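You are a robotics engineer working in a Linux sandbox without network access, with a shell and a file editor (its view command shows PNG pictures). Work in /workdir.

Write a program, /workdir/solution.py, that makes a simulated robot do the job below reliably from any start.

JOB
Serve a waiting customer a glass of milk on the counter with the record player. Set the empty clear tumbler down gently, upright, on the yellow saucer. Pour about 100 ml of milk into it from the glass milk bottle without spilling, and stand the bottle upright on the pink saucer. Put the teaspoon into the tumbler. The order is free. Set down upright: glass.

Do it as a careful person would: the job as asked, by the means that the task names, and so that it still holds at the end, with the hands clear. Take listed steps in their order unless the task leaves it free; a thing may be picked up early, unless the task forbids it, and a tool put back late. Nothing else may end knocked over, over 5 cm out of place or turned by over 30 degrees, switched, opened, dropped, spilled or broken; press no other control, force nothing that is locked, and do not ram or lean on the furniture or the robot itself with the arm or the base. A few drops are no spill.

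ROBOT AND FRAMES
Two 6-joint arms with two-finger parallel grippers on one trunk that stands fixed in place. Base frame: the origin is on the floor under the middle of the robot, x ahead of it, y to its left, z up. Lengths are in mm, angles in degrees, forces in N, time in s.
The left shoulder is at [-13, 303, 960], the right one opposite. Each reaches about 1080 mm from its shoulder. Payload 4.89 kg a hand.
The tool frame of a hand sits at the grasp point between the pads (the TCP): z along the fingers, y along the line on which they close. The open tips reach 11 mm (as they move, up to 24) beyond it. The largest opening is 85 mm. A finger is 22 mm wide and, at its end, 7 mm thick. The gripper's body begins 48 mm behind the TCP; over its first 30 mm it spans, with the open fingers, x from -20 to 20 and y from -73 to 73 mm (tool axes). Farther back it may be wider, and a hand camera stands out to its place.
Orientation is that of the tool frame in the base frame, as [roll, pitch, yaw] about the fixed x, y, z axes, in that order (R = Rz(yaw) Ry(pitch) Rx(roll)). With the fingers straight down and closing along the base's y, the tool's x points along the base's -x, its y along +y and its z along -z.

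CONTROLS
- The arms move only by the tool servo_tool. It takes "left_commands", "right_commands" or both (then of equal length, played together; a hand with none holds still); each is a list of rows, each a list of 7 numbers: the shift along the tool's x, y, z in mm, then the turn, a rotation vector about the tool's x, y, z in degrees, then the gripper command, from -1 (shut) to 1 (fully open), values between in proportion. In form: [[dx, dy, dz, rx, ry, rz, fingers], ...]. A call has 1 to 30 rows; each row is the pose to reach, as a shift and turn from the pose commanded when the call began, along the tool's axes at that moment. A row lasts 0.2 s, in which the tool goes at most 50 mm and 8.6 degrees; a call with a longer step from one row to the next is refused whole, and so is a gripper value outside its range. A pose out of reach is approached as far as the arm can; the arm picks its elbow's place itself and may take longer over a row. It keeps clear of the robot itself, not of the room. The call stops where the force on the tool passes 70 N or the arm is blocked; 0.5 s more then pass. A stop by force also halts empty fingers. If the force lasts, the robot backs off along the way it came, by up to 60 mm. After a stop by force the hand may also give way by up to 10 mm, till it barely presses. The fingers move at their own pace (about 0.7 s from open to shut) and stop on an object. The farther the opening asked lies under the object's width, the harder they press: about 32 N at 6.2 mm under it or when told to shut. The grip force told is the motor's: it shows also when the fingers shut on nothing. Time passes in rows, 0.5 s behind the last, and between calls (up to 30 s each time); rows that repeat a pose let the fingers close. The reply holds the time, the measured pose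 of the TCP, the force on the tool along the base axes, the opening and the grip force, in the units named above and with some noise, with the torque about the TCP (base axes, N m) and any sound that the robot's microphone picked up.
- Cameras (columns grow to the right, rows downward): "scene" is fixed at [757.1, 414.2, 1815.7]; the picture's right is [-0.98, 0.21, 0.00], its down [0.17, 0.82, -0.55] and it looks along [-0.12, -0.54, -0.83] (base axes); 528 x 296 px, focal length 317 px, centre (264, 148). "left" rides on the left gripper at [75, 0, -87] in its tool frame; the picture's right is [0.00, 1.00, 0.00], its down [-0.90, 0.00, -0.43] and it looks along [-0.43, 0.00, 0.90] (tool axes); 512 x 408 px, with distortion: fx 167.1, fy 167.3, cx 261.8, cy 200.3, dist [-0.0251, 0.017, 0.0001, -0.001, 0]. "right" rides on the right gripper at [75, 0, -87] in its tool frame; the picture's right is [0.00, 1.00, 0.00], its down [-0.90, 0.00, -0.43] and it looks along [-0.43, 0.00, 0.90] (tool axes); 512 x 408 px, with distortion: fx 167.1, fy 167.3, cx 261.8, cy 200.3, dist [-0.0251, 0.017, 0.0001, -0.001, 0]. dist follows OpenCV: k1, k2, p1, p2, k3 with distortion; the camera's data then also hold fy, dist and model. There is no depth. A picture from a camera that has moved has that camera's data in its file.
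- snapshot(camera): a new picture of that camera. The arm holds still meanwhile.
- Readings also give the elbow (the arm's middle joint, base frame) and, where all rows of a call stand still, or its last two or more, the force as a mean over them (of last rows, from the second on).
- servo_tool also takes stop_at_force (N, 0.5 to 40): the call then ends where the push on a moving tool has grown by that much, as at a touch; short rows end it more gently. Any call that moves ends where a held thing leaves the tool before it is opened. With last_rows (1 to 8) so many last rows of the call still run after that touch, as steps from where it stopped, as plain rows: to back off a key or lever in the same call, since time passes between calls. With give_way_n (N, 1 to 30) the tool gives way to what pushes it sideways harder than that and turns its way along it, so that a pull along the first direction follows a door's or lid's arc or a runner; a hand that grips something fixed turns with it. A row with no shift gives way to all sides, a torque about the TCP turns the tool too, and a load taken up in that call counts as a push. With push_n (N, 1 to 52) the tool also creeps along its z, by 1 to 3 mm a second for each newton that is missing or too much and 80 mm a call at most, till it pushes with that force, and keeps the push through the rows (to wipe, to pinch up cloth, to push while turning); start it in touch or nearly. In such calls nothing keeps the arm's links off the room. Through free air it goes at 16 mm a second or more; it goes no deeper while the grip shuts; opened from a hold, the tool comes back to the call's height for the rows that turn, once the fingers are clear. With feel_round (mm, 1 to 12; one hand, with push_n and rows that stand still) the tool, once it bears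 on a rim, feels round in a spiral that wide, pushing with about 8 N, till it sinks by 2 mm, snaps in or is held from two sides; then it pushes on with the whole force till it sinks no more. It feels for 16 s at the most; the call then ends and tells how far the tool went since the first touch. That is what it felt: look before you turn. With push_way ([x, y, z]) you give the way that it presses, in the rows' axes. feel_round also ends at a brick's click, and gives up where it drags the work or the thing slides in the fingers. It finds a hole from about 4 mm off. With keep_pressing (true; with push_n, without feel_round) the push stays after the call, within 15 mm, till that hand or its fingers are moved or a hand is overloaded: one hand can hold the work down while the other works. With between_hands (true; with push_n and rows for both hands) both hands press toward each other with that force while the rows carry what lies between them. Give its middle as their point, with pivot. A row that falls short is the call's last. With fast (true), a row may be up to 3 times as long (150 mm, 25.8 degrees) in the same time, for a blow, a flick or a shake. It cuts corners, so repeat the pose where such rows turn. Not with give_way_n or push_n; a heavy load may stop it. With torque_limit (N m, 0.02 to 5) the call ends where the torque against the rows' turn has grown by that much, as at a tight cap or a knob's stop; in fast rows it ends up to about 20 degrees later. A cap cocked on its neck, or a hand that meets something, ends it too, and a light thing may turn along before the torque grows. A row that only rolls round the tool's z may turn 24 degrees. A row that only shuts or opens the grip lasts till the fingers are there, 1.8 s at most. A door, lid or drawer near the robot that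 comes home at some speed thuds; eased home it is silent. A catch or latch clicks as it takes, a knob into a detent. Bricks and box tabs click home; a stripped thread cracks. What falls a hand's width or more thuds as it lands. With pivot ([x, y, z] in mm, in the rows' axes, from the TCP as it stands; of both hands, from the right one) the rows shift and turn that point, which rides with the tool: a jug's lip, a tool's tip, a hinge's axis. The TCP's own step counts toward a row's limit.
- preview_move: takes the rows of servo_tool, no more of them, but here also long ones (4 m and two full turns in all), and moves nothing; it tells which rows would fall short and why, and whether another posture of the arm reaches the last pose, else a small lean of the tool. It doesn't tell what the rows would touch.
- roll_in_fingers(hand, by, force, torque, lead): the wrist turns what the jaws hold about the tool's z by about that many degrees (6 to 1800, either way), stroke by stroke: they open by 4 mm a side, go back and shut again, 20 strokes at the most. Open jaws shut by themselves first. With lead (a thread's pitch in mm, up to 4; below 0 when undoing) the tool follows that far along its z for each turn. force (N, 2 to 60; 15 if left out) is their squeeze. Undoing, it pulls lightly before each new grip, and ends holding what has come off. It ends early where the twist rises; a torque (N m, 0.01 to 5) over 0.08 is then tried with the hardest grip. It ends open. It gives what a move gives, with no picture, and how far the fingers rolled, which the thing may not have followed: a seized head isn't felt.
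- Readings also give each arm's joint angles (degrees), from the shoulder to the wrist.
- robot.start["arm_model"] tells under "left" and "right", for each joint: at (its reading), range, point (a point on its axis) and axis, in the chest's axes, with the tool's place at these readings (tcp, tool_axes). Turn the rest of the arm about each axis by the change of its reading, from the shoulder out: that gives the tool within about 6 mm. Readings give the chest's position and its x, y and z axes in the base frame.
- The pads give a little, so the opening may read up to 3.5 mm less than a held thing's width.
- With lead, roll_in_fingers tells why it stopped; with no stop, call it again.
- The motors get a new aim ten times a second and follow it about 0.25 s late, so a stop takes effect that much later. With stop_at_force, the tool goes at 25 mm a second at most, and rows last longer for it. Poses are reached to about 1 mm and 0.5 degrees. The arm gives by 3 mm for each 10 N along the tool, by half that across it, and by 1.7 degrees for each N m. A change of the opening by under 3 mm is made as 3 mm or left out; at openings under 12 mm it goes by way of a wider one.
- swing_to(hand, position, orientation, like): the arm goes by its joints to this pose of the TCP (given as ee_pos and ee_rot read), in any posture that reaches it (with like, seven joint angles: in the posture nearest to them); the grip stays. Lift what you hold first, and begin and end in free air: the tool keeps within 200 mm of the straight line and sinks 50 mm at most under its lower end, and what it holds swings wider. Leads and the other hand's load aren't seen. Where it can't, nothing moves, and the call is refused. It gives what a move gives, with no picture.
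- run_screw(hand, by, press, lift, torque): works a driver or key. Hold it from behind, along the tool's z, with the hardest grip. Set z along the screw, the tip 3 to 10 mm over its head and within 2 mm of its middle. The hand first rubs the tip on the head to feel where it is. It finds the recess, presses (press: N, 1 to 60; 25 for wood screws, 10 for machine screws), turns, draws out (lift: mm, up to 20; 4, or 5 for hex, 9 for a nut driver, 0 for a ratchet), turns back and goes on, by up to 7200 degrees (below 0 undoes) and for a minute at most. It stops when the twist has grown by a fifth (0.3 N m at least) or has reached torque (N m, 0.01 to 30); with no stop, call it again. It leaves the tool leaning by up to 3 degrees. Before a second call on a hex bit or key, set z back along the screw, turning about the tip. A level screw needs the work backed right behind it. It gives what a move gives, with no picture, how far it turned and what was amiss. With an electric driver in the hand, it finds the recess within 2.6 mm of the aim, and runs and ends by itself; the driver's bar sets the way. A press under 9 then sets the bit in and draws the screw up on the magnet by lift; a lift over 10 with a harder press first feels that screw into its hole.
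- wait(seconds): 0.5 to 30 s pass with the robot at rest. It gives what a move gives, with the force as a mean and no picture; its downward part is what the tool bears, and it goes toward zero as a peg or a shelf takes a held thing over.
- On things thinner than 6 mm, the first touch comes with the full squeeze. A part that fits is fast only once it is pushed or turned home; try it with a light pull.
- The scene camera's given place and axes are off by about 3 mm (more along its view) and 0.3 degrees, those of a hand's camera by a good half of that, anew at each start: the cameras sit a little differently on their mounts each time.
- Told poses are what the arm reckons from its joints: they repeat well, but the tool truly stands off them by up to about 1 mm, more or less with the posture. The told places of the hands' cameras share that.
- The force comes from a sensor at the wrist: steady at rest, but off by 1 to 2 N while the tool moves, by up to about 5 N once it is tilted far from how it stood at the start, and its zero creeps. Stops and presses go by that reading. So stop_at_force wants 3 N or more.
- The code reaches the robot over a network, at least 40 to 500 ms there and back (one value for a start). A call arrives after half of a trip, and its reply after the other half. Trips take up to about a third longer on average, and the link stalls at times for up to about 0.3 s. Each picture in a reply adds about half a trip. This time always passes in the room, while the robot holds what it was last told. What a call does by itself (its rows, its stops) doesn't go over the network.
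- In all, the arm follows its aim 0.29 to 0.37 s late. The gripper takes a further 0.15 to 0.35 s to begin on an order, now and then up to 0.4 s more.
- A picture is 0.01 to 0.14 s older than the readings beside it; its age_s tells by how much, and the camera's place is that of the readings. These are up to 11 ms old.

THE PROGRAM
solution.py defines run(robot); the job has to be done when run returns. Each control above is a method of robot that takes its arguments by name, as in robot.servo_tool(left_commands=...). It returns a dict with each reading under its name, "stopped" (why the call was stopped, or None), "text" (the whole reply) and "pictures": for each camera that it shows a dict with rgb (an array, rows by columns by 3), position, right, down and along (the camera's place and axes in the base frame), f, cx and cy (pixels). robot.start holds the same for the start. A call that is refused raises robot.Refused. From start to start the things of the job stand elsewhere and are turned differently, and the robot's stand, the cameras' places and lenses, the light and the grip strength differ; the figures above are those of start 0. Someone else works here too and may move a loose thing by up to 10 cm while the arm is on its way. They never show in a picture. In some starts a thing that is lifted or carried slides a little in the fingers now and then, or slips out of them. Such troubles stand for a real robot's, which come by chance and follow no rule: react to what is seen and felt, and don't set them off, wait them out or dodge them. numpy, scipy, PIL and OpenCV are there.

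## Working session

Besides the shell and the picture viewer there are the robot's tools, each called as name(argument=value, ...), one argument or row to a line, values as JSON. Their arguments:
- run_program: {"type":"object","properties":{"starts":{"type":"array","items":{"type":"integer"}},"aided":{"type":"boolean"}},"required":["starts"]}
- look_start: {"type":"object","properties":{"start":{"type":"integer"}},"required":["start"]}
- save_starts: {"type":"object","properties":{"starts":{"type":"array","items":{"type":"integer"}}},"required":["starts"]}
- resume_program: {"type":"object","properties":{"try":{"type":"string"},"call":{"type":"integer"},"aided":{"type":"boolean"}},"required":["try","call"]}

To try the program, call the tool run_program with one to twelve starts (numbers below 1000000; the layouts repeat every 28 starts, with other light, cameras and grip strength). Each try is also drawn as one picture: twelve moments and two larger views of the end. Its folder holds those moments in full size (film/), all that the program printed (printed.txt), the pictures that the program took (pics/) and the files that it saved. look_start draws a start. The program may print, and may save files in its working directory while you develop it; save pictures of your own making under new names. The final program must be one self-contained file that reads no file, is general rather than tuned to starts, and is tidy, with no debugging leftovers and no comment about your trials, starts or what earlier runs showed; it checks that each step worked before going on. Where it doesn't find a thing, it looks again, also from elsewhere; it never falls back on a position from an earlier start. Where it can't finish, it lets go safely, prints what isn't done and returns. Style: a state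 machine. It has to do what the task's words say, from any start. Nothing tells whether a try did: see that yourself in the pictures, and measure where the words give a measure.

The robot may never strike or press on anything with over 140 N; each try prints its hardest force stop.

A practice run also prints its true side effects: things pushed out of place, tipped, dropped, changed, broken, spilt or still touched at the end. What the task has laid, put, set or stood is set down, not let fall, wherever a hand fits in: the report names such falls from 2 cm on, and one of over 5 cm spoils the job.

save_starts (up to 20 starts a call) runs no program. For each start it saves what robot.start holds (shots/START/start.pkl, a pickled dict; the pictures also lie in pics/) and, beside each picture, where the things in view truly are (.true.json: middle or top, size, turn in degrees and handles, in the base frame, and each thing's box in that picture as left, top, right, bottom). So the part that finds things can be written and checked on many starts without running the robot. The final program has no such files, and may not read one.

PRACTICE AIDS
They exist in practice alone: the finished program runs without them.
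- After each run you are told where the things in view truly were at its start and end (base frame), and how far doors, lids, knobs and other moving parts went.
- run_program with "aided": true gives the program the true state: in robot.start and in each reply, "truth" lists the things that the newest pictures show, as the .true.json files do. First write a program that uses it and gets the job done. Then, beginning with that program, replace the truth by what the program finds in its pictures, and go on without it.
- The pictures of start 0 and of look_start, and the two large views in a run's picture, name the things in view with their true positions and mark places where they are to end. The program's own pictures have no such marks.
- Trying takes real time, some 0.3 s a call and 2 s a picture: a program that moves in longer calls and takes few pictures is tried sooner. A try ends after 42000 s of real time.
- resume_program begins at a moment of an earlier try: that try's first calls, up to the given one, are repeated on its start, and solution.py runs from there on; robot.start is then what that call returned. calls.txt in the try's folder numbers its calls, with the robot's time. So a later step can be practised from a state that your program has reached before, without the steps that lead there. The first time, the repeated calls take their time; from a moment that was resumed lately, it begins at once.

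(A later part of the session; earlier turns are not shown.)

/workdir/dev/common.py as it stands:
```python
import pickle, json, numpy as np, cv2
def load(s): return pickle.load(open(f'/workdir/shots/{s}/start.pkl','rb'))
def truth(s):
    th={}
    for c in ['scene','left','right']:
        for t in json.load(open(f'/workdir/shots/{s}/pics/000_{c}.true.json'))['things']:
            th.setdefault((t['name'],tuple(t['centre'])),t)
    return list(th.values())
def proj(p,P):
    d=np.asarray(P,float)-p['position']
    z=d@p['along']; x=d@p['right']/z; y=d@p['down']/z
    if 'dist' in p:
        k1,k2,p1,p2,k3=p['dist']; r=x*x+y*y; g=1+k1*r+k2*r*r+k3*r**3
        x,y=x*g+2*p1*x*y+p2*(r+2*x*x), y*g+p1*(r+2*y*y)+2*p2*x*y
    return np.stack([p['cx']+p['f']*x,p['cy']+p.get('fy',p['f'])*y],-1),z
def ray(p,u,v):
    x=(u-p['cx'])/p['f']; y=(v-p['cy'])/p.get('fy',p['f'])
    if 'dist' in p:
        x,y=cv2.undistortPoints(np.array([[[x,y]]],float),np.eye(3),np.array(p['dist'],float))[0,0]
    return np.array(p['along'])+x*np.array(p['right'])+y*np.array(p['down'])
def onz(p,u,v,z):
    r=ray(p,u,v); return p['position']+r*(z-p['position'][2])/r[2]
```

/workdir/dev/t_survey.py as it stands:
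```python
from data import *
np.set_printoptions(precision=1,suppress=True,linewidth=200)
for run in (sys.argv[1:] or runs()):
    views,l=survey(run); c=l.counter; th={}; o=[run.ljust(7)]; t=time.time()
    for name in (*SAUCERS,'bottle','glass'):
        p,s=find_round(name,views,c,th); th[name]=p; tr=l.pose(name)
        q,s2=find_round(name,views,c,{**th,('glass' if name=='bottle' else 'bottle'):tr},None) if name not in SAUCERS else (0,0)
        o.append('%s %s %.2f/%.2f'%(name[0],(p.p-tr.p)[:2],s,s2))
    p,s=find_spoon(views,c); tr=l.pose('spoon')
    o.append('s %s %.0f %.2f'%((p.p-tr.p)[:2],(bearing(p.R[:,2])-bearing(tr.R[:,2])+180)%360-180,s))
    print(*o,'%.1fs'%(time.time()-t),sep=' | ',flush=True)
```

```bash
cd /workdir; ls; ls -d */ ; ls runs 2>/dev/null | head -50; cat dev/t_plan.py; cat dev/multi.py dev/snaps.py dev/calls.py; nproc; free -g
```

```text
__pycache__
dev
pics
runs
shots
solution.py
start0
__pycache__/
dev/
pics/
runs/
shots/
start0/
003_start0
004_start0
005_start0
006_start0
007_start0
007_start1
007_start2
008_start14
008_start2
008_start20
008_start22
008_start3
008_start4
008_start5
008_start8
from common import *
import time,sys
for f in ('10_core','15_things','30_plan'): exec(open(f'src/{f}.py').read())
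OFF={2:(50,0),3:(0,-50),4:(50,0),6:(0,50),11:(0,50),12:(50,-50),16:(0,-50),19:(50,0),21:(0,-50),22:(0,-50),23:(0,50),24:(0,-50),26:(50,-50),27:(50,0)}
def true_counter(s):
    s%=28
    if s==20: o=turn(UP,-45)@[560,370,0]; return Counter(o[0],o[1],-45)
    a=OFF.get(s,(0,0)); return Counter(560+a[0],70+a[1],0)
def true_things(s,th=None):
    th=th or truth(s%28); c=true_counter(s); g=lambda n:[t for t in th if t['name']==n]
    sa=sorted(g('saucer'),key=lambda t:c.to_own(t['centre'])[1]); sp=g('teaspoon')[0]
    return {'glass':standing(g('glass')[0]['centre']),'bottle':standing(g('milk bottle')[0]['centre']),'yellow saucer':standing(sa[0]['centre']),'pink saucer':standing(sa[-1]['centre']),'spoon':lying(sp['centre'],sp['yaw']+180)}
def desc(c,th,name,gs):
    if not gs: return '--------------'
    g=gs[0]; sp=Space(c,th,'right',g.posture,g.opening).without(name)
    rt=Space(c,th,'right',g.posture,g.opening).route(free_air(c,g.posture),backed(g.pose,g.standoff))
    z=g.pose.R[:,2]
    return 'y%3d p%2d r%2d %s'%(bearing(z),round(-np.degrees(np.arcsin(z[2]))),sp.least(backed(g.pose,g.standoff),g.pose),'X' if rt is None else len(rt))
if __name__=='__main__':
  for s in range(28):
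    t=time.time(); c=true_counter(s); th=true_things(s)
    o=['%2d'%s,'G',desc(c,th,'glass',glass_grasps(c,th))[-5:]]
    t2=dict(th); t2['glass']=standing(th['yellow saucer'].p,905)
    o+=['| B',desc(c,t2,'bottle',body_grasps(c,t2))[-5:],'| N',desc(c,t2,'bottle',neck_grasps(c,t2))]
    t3=dict(t2); t3['bottle']=standing(th['pink saucer'].p,905); gs=body_grasps(c,t3)
    
    t4=dict(t2); del t4['bottle']; load_=holding('bottle',t3['bottle'],gs[0].pose); sp=Space(c,t4,'right',WRIST_OVER,78,load_)
    ps=pours(sp,t4['glass']); pw=[(p,w[0]) for p in sorted(ps,key=lambda p:-p.side)[:4] for w in [watching_poses(sp,t4['glass'],p)] if w]; o+=['| P',sum(p.side>0 for p in ps),'%d %d'%pw[0][0]+' w%d %d'%(bearing(pw[0][1].R[:,2]),apart(pw[0][1].p,t4['glass'].p)) if pw else None, len(set_downs(sp,gs[0].pose,t3['bottle'].p,'pink saucer'))]
    t5=dict(t3); del t5['spoon']; sp=Space(c,t5,'right',WRIST_UNDER,8,Load('spoon',np.array([123,0,18.]),turn([0,1,0],-90)))
    sg=spoon_grasps(c,t3); o+=['| S',len(sg),round(Space(c,t5,'right',1,28).least(backed(sg[0].pose,80),backed(sg[0].pose,25))) if sg else None]
    print(*o,'%.1fs'%(time.time()-t))
import sys,pickle,cv2,numpy as np,glob
# multi.py ncols scale run:idx[,idx] ...
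n=int(sys.argv[1]); sc=float(sys.argv[2]); ims=[]
for a in sys.argv[3:]:
    run,idx=a.split(':'); log=pickle.load(open(f'/workdir/runs/{run.replace("_","_start")}/log.pkl','rb'))
    for i in map(int,idx.split(',')):
        nme,kw,r=log[i]; p=r['pictures'][kw['camera']]['rgb'][:,:512,::-1]
        im=np.zeros((408,512,3),np.uint8); im[:p.shape[0],:p.shape[1]]=np.clip(p*(130/np.percentile(p,80))*1.25,0,255)
        im=cv2.resize(im,None,fx=sc,fy=sc,interpolation=cv2.INTER_AREA if sc<1 else cv2.INTER_CUBIC)
        cv2.putText(im,f'{run} {i}',(5,15),0,0.5,(0,255,0),1); ims.append(im)
while len(ims)%n: ims.append(ims[0]*0)
cv2.imwrite('/workdir/dev/a.png',np.vstack([np.hstack(ims[i:i+n]) for i in range(0,len(ims),n)]))
import sys,pickle
for run in sys.argv[1:]:
    log=pickle.load(open(f'/workdir/runs/{run.replace("_","_start")}/log.pkl','rb')); o=[]
    for i,(n,k,r) in enumerate(log):
        if n=='note': st=[s for s in r['state'] if s not in('run','look')]
        if n=='snapshot': o.append(f"{i}{k['camera'][0]}:{'/'.join(st[:2])}")
    print(run,' '.join(o))
import sys,pickle,numpy as np
log=pickle.load(open(sys.argv[1],'rb')); a=int(sys.argv[2]); b=int(sys.argv[3]) if len(sys.argv)>3 else None
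for i,(n,k,r) in list(enumerate(log))[a:b]:
    if n=='note': print(i,'note',k['tag'],r['state'][:3] if r and 'state' in r else ''); continue
    if n=='snapshot': print(i,'snap',k['camera']); continue
    o={x:y for x,y in k.items() if not x.endswith('commands')} if n=='servo_tool' else ''
    print(i,n[:5],len(k.get('right_commands',[])),o,r['clock'],r['right_ee_pos'],r.get('right_mean force') or r['right_force'],r['right_grip_width'],(r['stopped'] or '')[:90],[l for l in r['text'].split('\n') if 'sound' in l or 'hear' in l] or '')
2
               total        used        free      shared  buff/cache   available
Mem:               3           0           3           0           0           3
Swap:              0           0           0
```

```bash
cd /workdir/dev; export OMP_NUM_THREADS=1 OPENBLAS_NUM_THREADS=1; python snaps.py 008_2 008_20 008_5 008_8 008_22 008_4 007_1; cat ../runs/008_start22/printed.txt | head -30; ls ../runs/008_start22 ../shots/0 ../shots/0/pics; (time python t_survey.py) 2>&1 | tail -20
```

```text
008_2 5r:survey/<module> 8r:survey/<module> 11r:survey/<module> 14r:survey/<module> 16l:survey/<module> 17s:survey/<module> 21r:line_up/take_glass 26r:grasp_and_lift/take_glass 29r:put_on/place_glass 30l:put_on/place_glass 31s:put_on/place_glass 37r:put_down/put_on 43r:line_up/take_bottle 48r:grasp_and_lift/take_bottle 51r:pour/<module> 54r:tip/pour 114r:pour/<module> 117r:tip/pour 133r:pour/<module> 136r:put_on/place_bottle 137l:put_on/place_bottle 138s:put_on/place_bottle 141r:put_on/place_bottle 142l:put_on/place_bottle 143s:put_on/place_bottle 149r:put_down/put_on 157r:line_up/take_spoon 163r:grasp_and_lift/take_spoon 167r:place_spoon/<module> 172r:place_spoon/<module> 176r:place_spoon/<module> 177l:place_spoon/<module>
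008_20 5r:survey/<module> 8r:survey/<module> 11r:survey/<module> 14r:survey/<module> 16l:survey/<module> 17s:survey/<module> 21r:line_up/take_glass 26r:grasp_and_lift/take_glass 29r:put_on/place_glass 30l:put_on/place_glass 31s:put_on/place_glass 37r:put_down/put_on 43r:line_up/take_bottle 48r:grasp_and_lift/take_bottle 51r:pour/<module> 54r:tip/pour 106r:pour/<module> 109r:tip/pour 125r:pour/<module> 128r:put_on/place_bottle 129l:put_on/place_bottle 130s:put_on/place_bottle 136r:put_down/put_on 144r:line_up/take_spoon 150r:grasp_and_lift/take_spoon 154r:place_spoon/<module> 158r:place_spoon/<module> 162r:place_spoon/<module> 163l:place_spoon/<module>
008_5 5r:survey/<module> 8r:survey/<module> 11r:survey/<module> 14r:survey/<module> 16l:survey/<module> 17s:survey/<module> 21r:line_up/take_glass 26r:grasp_and_lift/take_glass 29r:put_on/place_glass 30l:put_on/place_glass 31s:put_on/place_glass 37r:put_down/put_on 43r:line_up/take_bottle 48r:grasp_and_lift/take_bottle
008_8 5r:survey/<module> 8r:survey/<module> 11r:survey/<module> 14r:survey/<module> 16l:survey/<module> 17s:survey/<module> 21r:line_up/take_glass 26r:grasp_and_lift/take_glass
008_22 5r:survey/<module> 8r:survey/<module> 11r:survey/<module> 14r:survey/<module> 16l:survey/<module> 17s:survey/<module> 21r:line_up/take_glass 26r:grasp_and_lift/take_glass 29r:put_on/place_glass 30l:put_on/place_glass 31s:put_on/place_glass 34r:put_on/place_glass 35l:put_on/place_glass 36s:put_on/place_glass 42r:put_down/put_on 48r:line_up/take_bottle 53r:grasp_and_lift/take_bottle 56r:pour/<module> 59r:tip/pour
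008_4 5r:survey/<module> 8r:survey/<module> 11r:survey/<module> 14r:survey/<module> 16l:survey/<module> 17s:survey/<module> 21r:line_up/take_glass 26r:grasp_and_lift/take_glass 29r:put_on/place_glass 30l:put_on/place_glass 31s:put_on/place_glass 37r:put_down/put_on 43r:line_up/take_bottle 48r:grasp_and_lift/take_bottle 51r:pour/<module> 54r:tip/pour 106r:pour/<module> 109r:tip/pour 125r:pour/<module> 128r:put_on/place_bottle 129l:put_on/place_bottle 130s:put_on/place_bottle 136r:put_down/put_on 144r:line_up/take_spoon
007_1 5r:survey/<module> 8r:survey/<module> 11r:survey/<module> 14r:survey/<module> 16l:survey/<module> 17s:survey/<module> 21r:line_up/take_glass 25r:line_up/take_glass 31r:put_on/place_glass 32l:put_on/place_glass 33s:put_on/place_glass 41r:put_down/put_on 47r:line_up/take_bottle 53r:pour/<module> 54l:pour/<module> 55s:pour/<module> 108r:pour/<module> 125r:pour/<module> 128r:put_on/place_bottle 129l:put_on/place_bottle 130s:put_on/place_bottle 138r:put_down/put_on 146r:line_up/take_spoon
  INHAND 24 26.6 glass [16.6 -0.  20.2] -0.0 69.6 ['grasp_and_lift', 'take_glass']
  INHAND 27 29.6 glass [19.4  0.1 16.4] 2.8 69.6 ['travel', 'put_on', 'place_glass']
  INHAND 39 41.7 glass [22.5 -0.2 15.4] -0.0 84.8 ['set_opening', 'put_down', 'put_on', 'place_glass']
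  INHAND 51 60.6 bottle [0.2 0.5 3.4] -0.0 77.6 ['grasp_and_lift', 'take_bottle']
  INHAND 57 69.0 bottle [-44.7   6.   16.1] -11.2 77.1 ['tip', 'pour']
  MOVED 60 71.0 glass [ 772. -283.  950.] [ 772. -292.  954.] 10 [763.2, -237.1, 1048.2] ['tip', 'pour']
  MOVED 62 73.7 glass [ 772. -292.  953.] [ 772. -297.  951.] 3 [763.2, -240.9, 1043.5] ['weigh', 'tip', 'pour', '<module>']
  MOVED 62 73.7 saucer0 [ 775. -282.  907.] [ 775. -291.  907.] 0 [763.2, -240.9, 1043.5] ['weigh', 'tip', 'pour', '<module>']
  MOVED 133 168.4 glass [ 780. -298.  958.] [ 781. -301.  957.] 24 [763.6, -250.3, 1037.0] ['tip', 'pour', '<module>']
  MOVED 135 171.1 glass [ 781. -301.  957.] [ 784. -310.  954.] 9 [763.6, -250.2, 1037.0] ['weigh', 'tip', 'pour', '<module>']
tip 94.2 20 [447. 431. 425.] 19.3
  INHAND 144 188.9 bottle [-45.9   5.5  16.1] 11.8 77.1 ['tip', 'pour']
  INHAND 145 191.1 bottle [-42.9   7.1  20. ] 15.8 77.6 ['pour', '<module>']
pour: the arm fell short of its aim
Not done: only 0 ml of milk are poured; the bottle isn't on the pink saucer; the teaspoon isn't in the tumbler
../runs/008_start22:
calls.txt
film.png
log.pkl
printed.txt
solution.py

../shots/0:
pics
start.pkl

../shots/0/pics:
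000_left.json
000_left.png
000_left.true.json
000_right.json
000_right.png
000_right.true.json
000_scene.json
000_scene.png
000_scene.true.json
006_0   | y [ 0.5 -1.8] 1.58/0.00 | p [-0.8 -2.5] 1.64/0.00 | b [ 0.2 -1.6] 2.59/0.58 | g [-1.  -1.8] 2.16/0.87 | s [ 1.2 -2.6] -1 1.01 | 11.9s
007_0   | y [ 0.  -1.5] 1.57/0.00 | p [-0.5 -2.2] 1.65/0.00 | b [-1.1 -0.7] 2.60/0.59 | g [-1.  -1.4] 2.18/0.84 | s [ 1.2 -2.6] -1 1.01 | 11.8s
007_1   | y [0.  3.2] 2.12/0.00 | p [-1.2  1. ] 1.76/0.00 | b [5.4 2.3] 2.26/0.65 | g [0.9 3.5] 2.27/1.10 | s [3.8 2.2] 1 0.85 | 11.9s
007_2   | y [0.  1.2] 1.69/0.00 | p [ 0.5 -0.8] 1.75/0.00 | b [ 2.9 -0.8] 2.26/0.63 | g [-0.4 -0.8] 2.56/0.79 | s [ 3.5 -1.2] -3 0.89 | 11.8s
008_14  | y [ 1.  -1.5] 1.59/0.00 | p [ 1.8 -0.2] 1.62/0.00 | b [2.2 1.2] 2.08/0.59 | g [1.9 0.1] 1.59/1.03 | s [ 6.3 -3.6] 3 0.78 | 12.0s
008_2   | y [0.  1.5] 1.69/0.00 | p [ 0.5 -0.5] 1.75/0.00 | b [ 2.6 -1. ] 2.21/0.62 | g [-0.6 -1. ] 2.54/0.81 | s [ 3.5 -3.2] -3 0.90 | 11.9s
008_20  | y [-1.5 -1.7] 2.14/0.00 | p [1.7 0.7] 1.65/0.00 | b [2.9 0.7] 1.38/0.52 | g [2.3 0.6] 1.96/0.77 | s [ 3.7 -2.1] 2 1.05 | 11.6s
008_22  | y [ 1.8 -3. ] 2.02/0.00 | p [ 0.2 -1.5] 1.76/0.00 | b [-0.2 -0.9] 1.78/0.44 | g [ 0.2 -0.4] 2.22/0.79 | s [ 5.3 -1.4] 3 1.10 | 11.7s
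008_3   | y [ 0.5 -1.8] 1.68/0.00 | p [ 0.8 -1. ] 1.67/0.00 | b [ 4.4 -1.3] 1.83/0.73 | g [0.9 0. ] 2.24/0.77 | s [ 2.2 -6. ] 1 0.88 | 11.9s
008_4   | y [ 1.  -2.8] 1.61/0.00 | p [-0.2 -2.8] 1.77/0.00 | b [ 2.6 -1.1] 2.18/0.49 | g [ 0.2 -2.1] 2.59/0.80 | s [ 0. -6.] 0 0.87 | 11.9s
008_5   | y [ 0.8 -1. ] 1.88/0.00 | p [ 1.  -2.5] 1.67/0.00 | b [ 3.1 -2.1] 2.22/0.64 | g [-1.1  0.4] 2.06/0.71 | s [ 4. -3.] 0 0.90 | 11.9s
008_8   | y [-1.5  1.8] 2.33/0.00 | p [-0.5 -1.5] 1.80/0.00 | b [1.  1.4] 0.93/0.59 | g [-1.2  1.2] 1.72/0.62 | s [ 1.9 -1.2] -1 0.93 | 11.5s

real	2m25.912s
user	2m21.461s
sys	0m2.347s
```

View /workdir/start0/pics/000_scene.png

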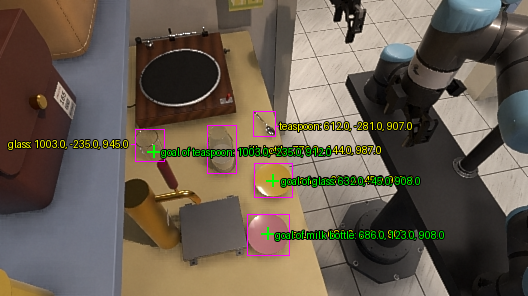

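```bash
cd /workdir/runs; for r in 007_start1 007_start2 008_start4 008_start5 008_start8 008_start3 008_start14 008_start20 008_start2; do echo == $r; cut -c1-190 $r/printed.txt | head -24; done
```

```text
== 007_start1
  MOVED 19 20.4 glass [ 969. -247.  945.] [ 977. -185.  945.] 0 [918.5, -247.4, 1032.1] ['travel', 'line_up', 'take_glass']
  MOVED 22 22.0 glass [ 977. -185.  945.] [ 982. -148.  945.] 0 [918.2, -247.0, 1032.1] ['set_opening', 'line_up', 'take_glass']
  INHAND 28 30.8 glass [36.1 -3.2 36.7] 2.0 70.1 ['grasp_and_lift', 'take_glass']
  INHAND 50 63.7 bottle [-0.7  0.3  1.9] -0.1 78.7 ['grasp_and_lift', 'take_bottle']
tip 61.1 495 [742. 741. 742.] 0.0
tip 64.3 470 [717. 717. 719.] 0.0
tip 66.9 445 [757. 756. 755.] 0.0
tip 69.0 420 [744. 745. 744.] 0.0
tip 70.8 395 [739. 738. 739.] 0.0
tip 72.3 370 [766. 766. 767.] 0.0
tip 73.8 345 [775. 775. 775.] 0.0
tip 75.2 320 [722. 721. 720.] 0.0
tip 76.5 295 [739. 738. 740.] 0.0
tip 77.9 270 [775. 769. 763.] 9.4
tip 79.3 245 [730. 724. 721.] 15.8
guess 60.0
tip 80.7 220 [692. 685. 685.] 4.4
tip 81.5 205 [722. 721. 718.] 5.9
guess 100.0
  MOVED 150 233.1 spoon [ 672. -195.  907.] [ 671. -185.  907.] 3 [618.5, -202.2, 927.0] ['set_opening', 'grasp_and_lift', 'take_spoon']
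take_spoon: the spoon isn't in the hand
Not done: the teaspoon isn't in the tumbler
== 007_start2
  INHAND 24 25.0 glass [16.8  1.  20.1] -0.1 70.0 ['grasp_and_lift', 'take_glass']
  INHAND 46 59.0 bottle [-0.8 -1.   3.1] -0.1 78.4 ['grasp_and_lift', 'take_bottle']
  INHAND 47 64.4 bottle [-11.1  -0.8   2.6] 3.9 77.5 ['travel', 'pour']
  INHAND 52 70.7 bottle [-10.4  -0.4   2.5] 0.1 77.5 ['tip', 'pour']
tip 61.1 495 [696. 694. 692.] 1.5
tip 64.3 470 [722. 720. 720.] 0.9
tip 66.9 445 [664. 661. 660.] 2.4
tip 69.0 420 [693. 692. 691.] 1.9
tip 70.8 395 [686. 685. 688.] 0.0
tip 72.3 370 [725. 727. 726.] 0.0
tip 73.8 345 [737. 738. 738.] 0.0
tip 75.2 320 [761. 763. 763.] 0.0
tip 76.5 295 [765. 763. 763.] 0.0
tip 77.9 270 [732. 732. 730.] 0.0
tip 79.3 245 [712. 711. 713.] 0.0
tip 80.7 220 [751. 744. 740.] 9.4
tip 82.1 195 [685. 677. 671.] 20.7
  INHAND 109 153.1 bottle [-11.1  -0.8   2.9] 2.9 77.5 ['tip', 'pour']
guess 60.0
  INHAND 113 161.1 bottle [-10.2  -0.2   2.7] -0.2 77.5 ['tip', 'pour']
tip 83.5 170 [676. 668. 659.] 14.3
tip 84.4 155 [591. 584. 580.] 22.7
  INHAND 126 184.2 bottle [-10.3  -0.5   2.9] 3.0 77.5 ['tip', 'pour']
guess 100.0
== 008_start4
  INHAND 24 22.6 glass [17.   1.2 19.8] 0.0 71.1 ['grasp_and_lift', 'take_glass']
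  INHAND 46 53.7 bottle [-0.8 -0.7  3.4] -0.0 79.2 ['grasp_and_lift', 'take_bottle']
tip 76.5 295 [585. 587. 580.] 2.5
tip 77.9 270 [418. 417. 415.] 2.9
tip 79.3 245 [484. 479. 474.] 10.3
guess 60.0
tip 80.7 220 [515. 508. 508.] 4.4
tip 81.5 205 [489. 483. 472.] 18.8
guess 100.0
  INHAND 133 177.3 bottle [-2.9  0.3  2.3] 0.9 85.3 ['set_opening', 'put_down', 'put_on', 'place_bottle']
  INHAND 148 203.6 spoon [42.8  3.  44.6] 0 0.0 ['grasp_and_lift', 'take_spoon']
take_spoon: a move was stopped: stopped in row 5 (right hand): the held thing left the tool; the commanded pose is now the measured one
Not done: the teaspoon isn't in the tumbler
== 008_start5
  INHAND 24 29.7 glass [16.3  0.2 20.7] -0.1 71.0 ['grasp_and_lift', 'take_glass']
  INHAND 46 67.4 bottle [-13.6  -0.3   4.7] 0.0 78.8 ['grasp_and_lift', 'take_bottle']
pour: there is no room for the hand
Not done: only 0 ml of milk are poured; the bottle isn't on the pink saucer; the teaspoon isn't in the tumbler
== 008_start8
  INHAND 24 24.1 glass [17.5 -0.5 19.4] -0.2 69.9 ['grasp_and_lift', 'take_glass']
  INHAND 27 26.7 glass [ 64.8 -69.9  37.3] 7.8 30.7 ['travel', 'put_on', 'place_glass']
place_glass: a move was stopped: stopped in row 8 (right hand): the held thing left the tool; the commanded pose is now the measured one
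Not done: the tumbler isn't on the yellow saucer; only 0 ml of milk are poured; the bottle isn't on the pink saucer; the teaspoon isn't in the tumbler
== 008_start3
  INHAND 24 28.7 glass [15.8  0.2 19.9] -0.1 70.7 ['grasp_and_lift', 'take_glass']
  INHAND 46 65.9 bottle [-0.9 -0.1  1.7] -0.1 79.2 ['grasp_and_lift', 'take_bottle']
tip 80.7 220 [456. 449. 449.] 6.9
tip 82.1 195 [424. 415. 414.] 14.3
guess 60.0
tip 83.5 170 [353. 348. 343.] 8.4
tip 84.4 155 [313. 312. 308.] 10.8
guess 100.0
  INHAND 156 255.2 spoon [44.4 -0.5 16.9] 0 9.2 ['grasp_and_lift', 'take_spoon']
spoon touch True [ 0.53781107 -0.61751825  1.09861526]
  INHAND 167 276.8 spoon [50.   0.2 22.5] 0 29.5 ['set_opening', 'place_spoon', '<module>']
Served, with 100 ml of milk.
== 008_start14
  INHAND 24 27.1 glass [10.5 -0.3 39.3] 0.8 71.0 ['grasp_and_lift', 'take_glass']
  INHAND 46 65.1 bottle [-0.5  0.   4. ] -0.0 79.4 ['grasp_and_lift', 'take_bottle']
tip 77.9 270 [303. 297. 293.] 7.4
tip 79.3 245 [228. 224. 217.] 15.8
guess 60.0
tip 80.7 220 [248. 242. 238.] 7.4
tip 81.5 205 [213. 206. 205.] 12.8
guess 100.0
  INHAND 133 197.1 bottle [-3.3  0.1  3.5] -0.3 85.1 ['set_opening', 'put_down', 'put_on', 'place_bottle']
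  INHAND 148 223.7 spoon [43.8 -0.6 17.6] 0 9.3 ['grasp_and_lift', 'take_spoon']
  INHAND 156 240.0 spoon [43.3 -4.7 22.7] 0 0.0 ['feel_toward', 'place_spoon']
spoon touch True [ 0.56621157 -0.35022902 -1.93941215]
Served, with 100 ml of milk.
== 008_start20
  INHAND 24 25.2 glass [17.6 -0.9 19.6] -0.0 71.4 ['grasp_and_lift', 'take_glass']
  INHAND 46 57.0 bottle [-0.   0.7  3.8] -0.0 79.2 ['grasp_and_lift', 'take_bottle']
tip 77.9 270 [381. 379. 374.] 4.4
tip 79.3 245 [366. 363. 356.] 11.8
guess 60.0
tip 81.5 205 [326. 320. 319.] 4.9
guess 100.0
  INHAND 148 211.5 spoon [44.6  0.1 17.3] 0 9.4 ['grasp_and_lift', 'take_spoon']
spoon touch True [-0.22610612 -0.02752726  0.55255328]
  INHAND 159 231.4 spoon [49.9  0.2 21.7] 0 30.0 ['set_opening', 'place_spoon', '<module>']
Served, with 100 ml of milk.
== 008_start2
  INHAND 24 25.0 glass [16.6  0.6 20.1] 0.7 70.0 ['grasp_and_lift', 'take_glass']
  INHAND 46 57.9 bottle [-0.3 -0.5  3.3] -0.1 79.2 ['grasp_and_lift', 'take_bottle']
tip 66.9 445 [743. 740. 737.] 3.4
  INHAND 92 120.1 bottle [-2.   0.6  1.8] 0.1 78.9 ['tip', 'pour', '<module>']
tip 80.7 220 [703. 698. 693.] 8.9
tip 82.1 195 [719. 712. 706.] 19.2
guess 60.0
tip 83.5 170 [685. 681. 675.] 7.4
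tip 84.4 155 [656. 653. 649.] 12.8
guess 100.0
  INHAND 161 231.6 spoon [43.1 -0.3 17.4] 0 8.8 ['grasp_and_lift', 'take_spoon']
  INHAND 170 252.0 spoon [40.6 -0.4 20.9] 0 0.0 ['feel_toward', 'place_spoon']
spoon touch True [-0.82031143 -0.59499599 -5.73776148]
  INHAND 173 253.9 spoon [43.6  6.2 21.3] 0 29.9 ['set_opening', 'place_spoon', '<module>']
Served, with 100 ml of milk.
```

```bash
cd /workdir/dev; export OMP_NUM_THREADS=1 OPENBLAS_NUM_THREADS=1; python calls.py ../runs/008_start8/log.pkl 18; python calls.py ../runs/008_start4/log.pkl 138; python calls.py ../runs/008_start5/log.pkl 40;  python calls.py ../runs/008_start2/log.pkl 150
```

```text
18 servo 1 {} 15.2 [630.7, -19.9, 1190.0] [0.86, -0.89, 0.01] 85.1  
19 servo 8 {} 17.7 [714.3, -253.8, 1032.1] [1.4, -1.2, -0.1] 85.1  
20 note look ['line_up', 'take_glass', 'run']
21 snap right
22 servo 7 {} 20.1 [766.9, -254.5, 971.2] [0.7, -1.5, 0.4] 85.1  
23 servo 1 {} 22.2 [766.9, -254.8, 971.2] [0.8, -1.58, 0.42] 69.9  
24 servo 5 {} 24.1 [757.9, -256.5, 999.1] [1.2, -1.4, -2.7] 69.9  
25 note look ['grasp_and_lift', 'take_glass', 'run']
26 snap right
27 servo 10 {} 26.7 [752.9, -129.9, 1018.9] [1.3, -1.5, -0.1] 30.7 stopped in row 8 (right hand): the held thing left the tool; the commanded pose is now the 
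138 swing 0  186.5 [594.1, -277.4, 1154.2] [1.2, 0.1, -0.3] 85.3  
139 servo 1 {} 188.2 [594.2, -277.5, 1154.4] [1.3, 0.34, -0.38] 27.9  
140 servo 9 {} 190.7 [636.4, -467.8, 1125.5] [0.1, 0.1, 0.3] 27.9  
141 servo 13 {} 194.0 [637.2, -466.7, 1125.4] [0.3, 0.7, 0.2] 27.9  
142 servo 4 {} 195.6 [636.7, -466.5, 1003.5] [0.6, -0.7, 0.2] 27.9  
143 note look ['line_up', 'take_spoon', 'run']
144 snap right
145 servo 6 {} 197.6 [636.4, -467.5, 942.1] [1.1, 0.5, 0.1] 27.9  
146 servo 13 {'stop_at_force': 4.0} 200.6 [637.6, -467.2, 923.8] [0.6, -0.1, 0.6] 27.9 stopped in row 12 (right hand): the force on the tool changed by as much as was asked; the 
147 servo 1 {} 202.1 [637.6, -467.4, 924.4] [0.77, -0.13, 1.49] 8.8  
148 servo 5 {} 203.6 [629.2, -466.3, 951.5] [1.0, 1.1, -0.3] 0.0 stopped in row 5 (right hand): the held thing left the tool; the commanded pose is now the 
40 servo 1 {} 56.2 [638.8, -259.2, 1187.0] [-1.95, -1.02, -0.52] 85.1  
41 servo 11 {} 59.4 [993.4, -264.8, 1010.8] [-2.4, -1.6, -0.8] 85.1  
42 note look ['line_up', 'take_bottle', 'run']
43 snap right
44 servo 9 {} 62.8 [1063.0, -266.3, 1000.6] [-2.2, -1.8, -0.4] 85.1  
45 servo 1 {} 65.2 [1062.8, -266.5, 1000.7] [-2.55, -2.01, -0.2] 79.2  
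46 servo 5 {} 67.4 [1054.7, -267.3, 1028.2] [-2.0, -1.4, -6.4] 78.8  
47 note look ['grasp_and_lift', 'take_bottle', 'run']
48 snap right
150 servo 11 {} 208.2 [640.8, -271.5, 1189.0] [-0.8, 0.4, -1.6] 85.2  
151 swing 0  212.6 [594.7, -277.4, 1154.9] [0.0, 0.6, -0.6] 85.2  
152 servo 1 {} 214.4 [594.7, -277.3, 1154.7] [-0.07, 0.66, -0.53] 28.1  
153 servo 9 {} 217.1 [655.1, -316.1, 1124.8] [0.0, 0.0, 0.7] 28.1  
154 servo 17 {} 221.3 [656.5, -316.1, 1124.6] [-0.2, 0.4, -0.2] 28.1  
155 servo 4 {} 222.9 [657.2, -315.8, 1004.5] [-0.1, 0.7, 0.5] 28.1  
156 note look ['line_up', 'take_spoon', 'run']
157 snap right
158 servo 6 {} 225.2 [656.5, -315.5, 941.4] [-0.1, 0.7, 0.1] 28.1  
159 servo 12 {'stop_at_force': 4.0} 228.2 [656.5, -315.6, 923.8] [0.5, 0.0, 0.9] 28.1 stopped in row 11 (right hand): the force on the tool changed by as much as was asked; the 
160 servo 1 {} 229.8 [656.6, -315.6, 924.1] [0.47, -0.27, 1.47] 8.8  
161 servo 5 {} 231.6 [647.9, -317.1, 951.4] [-0.2, 0.3, -0.4] 8.8  
162 note look ['grasp_and_lift', 'take_spoon', 'run']
163 snap right
164 servo 23 {} 237.5 [647.0, -317.2, 1125.1] [-0.1, 0.1, -0.1] 8.3  
165 servo 12 {} 241.0 [596.6, -117.9, 1064.6] [0.1, -0.1, -1.0] 8.3  
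166 note look ['place_spoon', 'run', 'run']
167 snap right
168 servo 10 {} 244.1 [702.8, -84.9, 1140.0] [-0.9, 0.0, -0.8] 8.3  
169 servo 30 {'stop_at_force': 3.0} 250.9 [702.0, -85.1, 1023.6] [0.1, 0.2, 1.5] 8.3  
170 servo 1 {'stop_at_force': 3.0} 252.0 [701.5, -85.3, 1019.3] [-0.9, -0.3, 0.1] 0.0 stopped in row 1 (right hand): the held thing left the tool; the commanded pose is now the 
171 note look ['place_spoon', 'run', 'run']
172 snap right
173 servo 1 {} 253.9 [701.2, -85.4, 1019.3] [-0.55, -0.11, -0.77] 29.9  
174 servo 6 {} 255.9 [638.8, -105.3, 1043.2] [0.1, -0.4, -0.8] 29.9  
175 note look ['place_spoon', 'run', 'run']
176 snap right
177 snap left
178 servo 6 {} 258.5 [594.1, -277.5, 1154.9] [-0.3, 0.0, -0.4] 29.9  
```

```bash
cd /workdir/dev; export OMP_NUM_THREADS=1 OPENBLAS_NUM_THREADS=1; cp -r src src_bak1; (time python t16.py) 2>&1 | tail -64
```

```text
007_0   |  43 | line_up | ml 258 s 0.54/0.21 | ml 256 s 0.52/0.24
007_0   |  49 | pour    | ml 256 s 0.44/0.14 | ml 254 s 0.26/0.18 | glass 15 0.10
007_0   | 116 | pour    | ml 197 s 0.43/0.19 | ml 199 s 0.25/0.21 | glass 67 0.52 | tilt 83.6 kept 169
007_0   | 133 | pour    | ml 152 s 0.44/0.16 | ml 152 s 0.33/0.19 | glass 116 0.51 | tilt 86.1 kept 124
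007_1   |  47 | line_up | ml 327 s 0.27/0.16 | ml 323 s 0.53/0.21
007_1   |  53 | pour    | ml 323 s 0.55/0.09 | ml 320 s 0.51/0.23 | glass 156 0.26
007_1   | 108 | pour    | ml 276 s 0.42/0.10 | ml 276 s 0.33/0.22 | glass 48 0.51 | tilt 79.1 kept 250
007_1   | 125 | pour    | ml 223 s 0.43/0.12 | ml 223 s 0.28/0.21 | glass 95 0.41 | tilt 81.3 kept 209
007_2   |  43 | line_up | ml 276 s 0.44/0.23 | ml 276 s 0.50/0.30
007_2   |  49 | pour    | ml 281 s 0.46/0.13 | ml 283 s 0.39/0.14 | glass 167 0.13
007_2   | 112 | pour    | ml 223 s 0.42/0.17 | ml 214 s 0.37/0.15 | glass 57 0.56 | tilt 82.1 kept 195
007_2   | 129 | pour    | ml 183 s 0.39/0.13 | ml 172 s 0.41/0.20 | glass 98 0.55 | tilt 84.5 kept 152
008_14  |  43 | line_up | ml 300 s 0.34/0.20 | ml 303 s 0.53/0.25
008_14  |  48 | grasp_a | ml 300 s 0.30/0.17 | ml 300 s 0.40/0.21
008_14  |  51 | pour    | ml 300 s 0.45/0.12 | ml 300 s 0.32/0.23 | glass 172 0.19
008_14  | 106 | pour    | ml 269 s 0.44/0.13 | ml 272 s 0.32/0.21 | glass 37 0.56 | tilt 79.5 kept 244
008_14  | 125 | pour    | ml 223 s 0.38/0.16 | ml 228 s 0.29/0.25 | glass 80 0.53 | tilt 81.7 kept 203
008_2   |  43 | line_up | ml 281 s 0.46/0.22 | ml 276 s 0.52/0.28
008_2   |  48 | grasp_a | ml 281 s 0.28/0.13 | ml 276 s 0.26/0.25
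008_2   |  51 | pour    | ml 274 s 0.46/0.17 | ml 269 s 0.35/0.20 | glass 177 0.19
008_2   | 114 | pour    | ml 230 s 0.44/0.17 | ml 221 s 0.33/0.22 | glass 55 0.56 | tilt 82.1 kept 195
008_2   | 133 | pour    | ml 183 s 0.44/0.13 | ml 183 s 0.42/0.21 | glass 101 0.54 | tilt 84.3 kept 156
008_20  |  43 | line_up | ml 314 s 0.48/0.19 | ml 294 s 0.29/0.25
008_20  |  48 | grasp_a | ml 307 s 0.42/0.14 | ml 163 s 0.26/0.24
008_20  |  51 | pour    | ml 311 s 0.55/0.11 | ml 309 s 0.46/0.21 | glass 177 0.06
008_20  | 106 | pour    | ml 267 s 0.48/0.13 | ml 265 s 0.30/0.20 | glass 48 0.29 | tilt 79.7 kept 239
008_20  | 125 | pour    | ml 230 s 0.45/0.22 | ml 230 s 0.38/0.21 | glass 79 0.20 | tilt 81.5 kept 207
008_22  |  48 | line_up | ml 314 s 0.42/0.20 | ml 316 s 0.54/0.26
008_22  |  53 | grasp_a | ml 311 s 0.32/0.22 | ml 316 s 0.48/0.25
008_22  |  56 | pour    | ml 311 s 0.42/0.12 | ml 316 s 0.49/0.22 | glass 174 0.23
008_3   |  43 | line_up | ml 265 s 0.24/0.20 | ml 263 s 0.52/0.23
008_3   |  48 | grasp_a | ml 371 s 0.16/0.13 | ml 265 s 0.22/0.18
008_3   |  51 | pour    | ml 265 s 0.46/0.12 | ml 265 s 0.39/0.21 | glass 124 0.14
008_3   | 114 | pour    | ml 225 s 0.39/0.16 | ml 219 s 0.35/0.21 | glass 48 0.55 | tilt 82.1 kept 195
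008_3   | 133 | pour    | ml 177 s 0.47/0.18 | ml 172 s 0.40/0.21 | glass 95 0.56 | tilt 84.5 kept 152
008_4   |  43 | line_up | ml 307 s 0.24/0.16 | ml 307 s 0.49/0.26
008_4   |  48 | grasp_a | ml 289 s 0.15/0.14 | ml 300 s 0.37/0.24
008_4   |  51 | pour    | ml 303 s 0.28/0.11 | ml 303 s 0.45/0.20 | glass 143 0.21
008_4   | 106 | pour    | ml 272 s 0.38/0.08 | ml 272 s 0.47/0.19 | glass 36 0.49 | tilt 79.2 kept 250
008_4   | 125 | pour    | ml 234 s 0.41/0.14 | ml 230 s 0.38/0.20 | glass 77 0.53 | tilt 81.7 kept 203
008_5   |  43 | line_up | ml 287 s 0.27/0.23 | ml 292 s 0.42/0.32
008_5   |  48 | grasp_a | ml 391 s 0.17/0.15 | ml 395 s 0.22/0.18

real	0m4.480s
user	0m3.625s
sys	0m0.728s
```

```bash
cd /workdir/dev; export OMP_NUM_THREADS=1 OPENBLAS_NUM_THREADS=1; python multi.py 4 0.75 008_2:43,48,51,133 008_20:43,51,125,128 008_14:21,29,37,43
```

```text
(no output)
```

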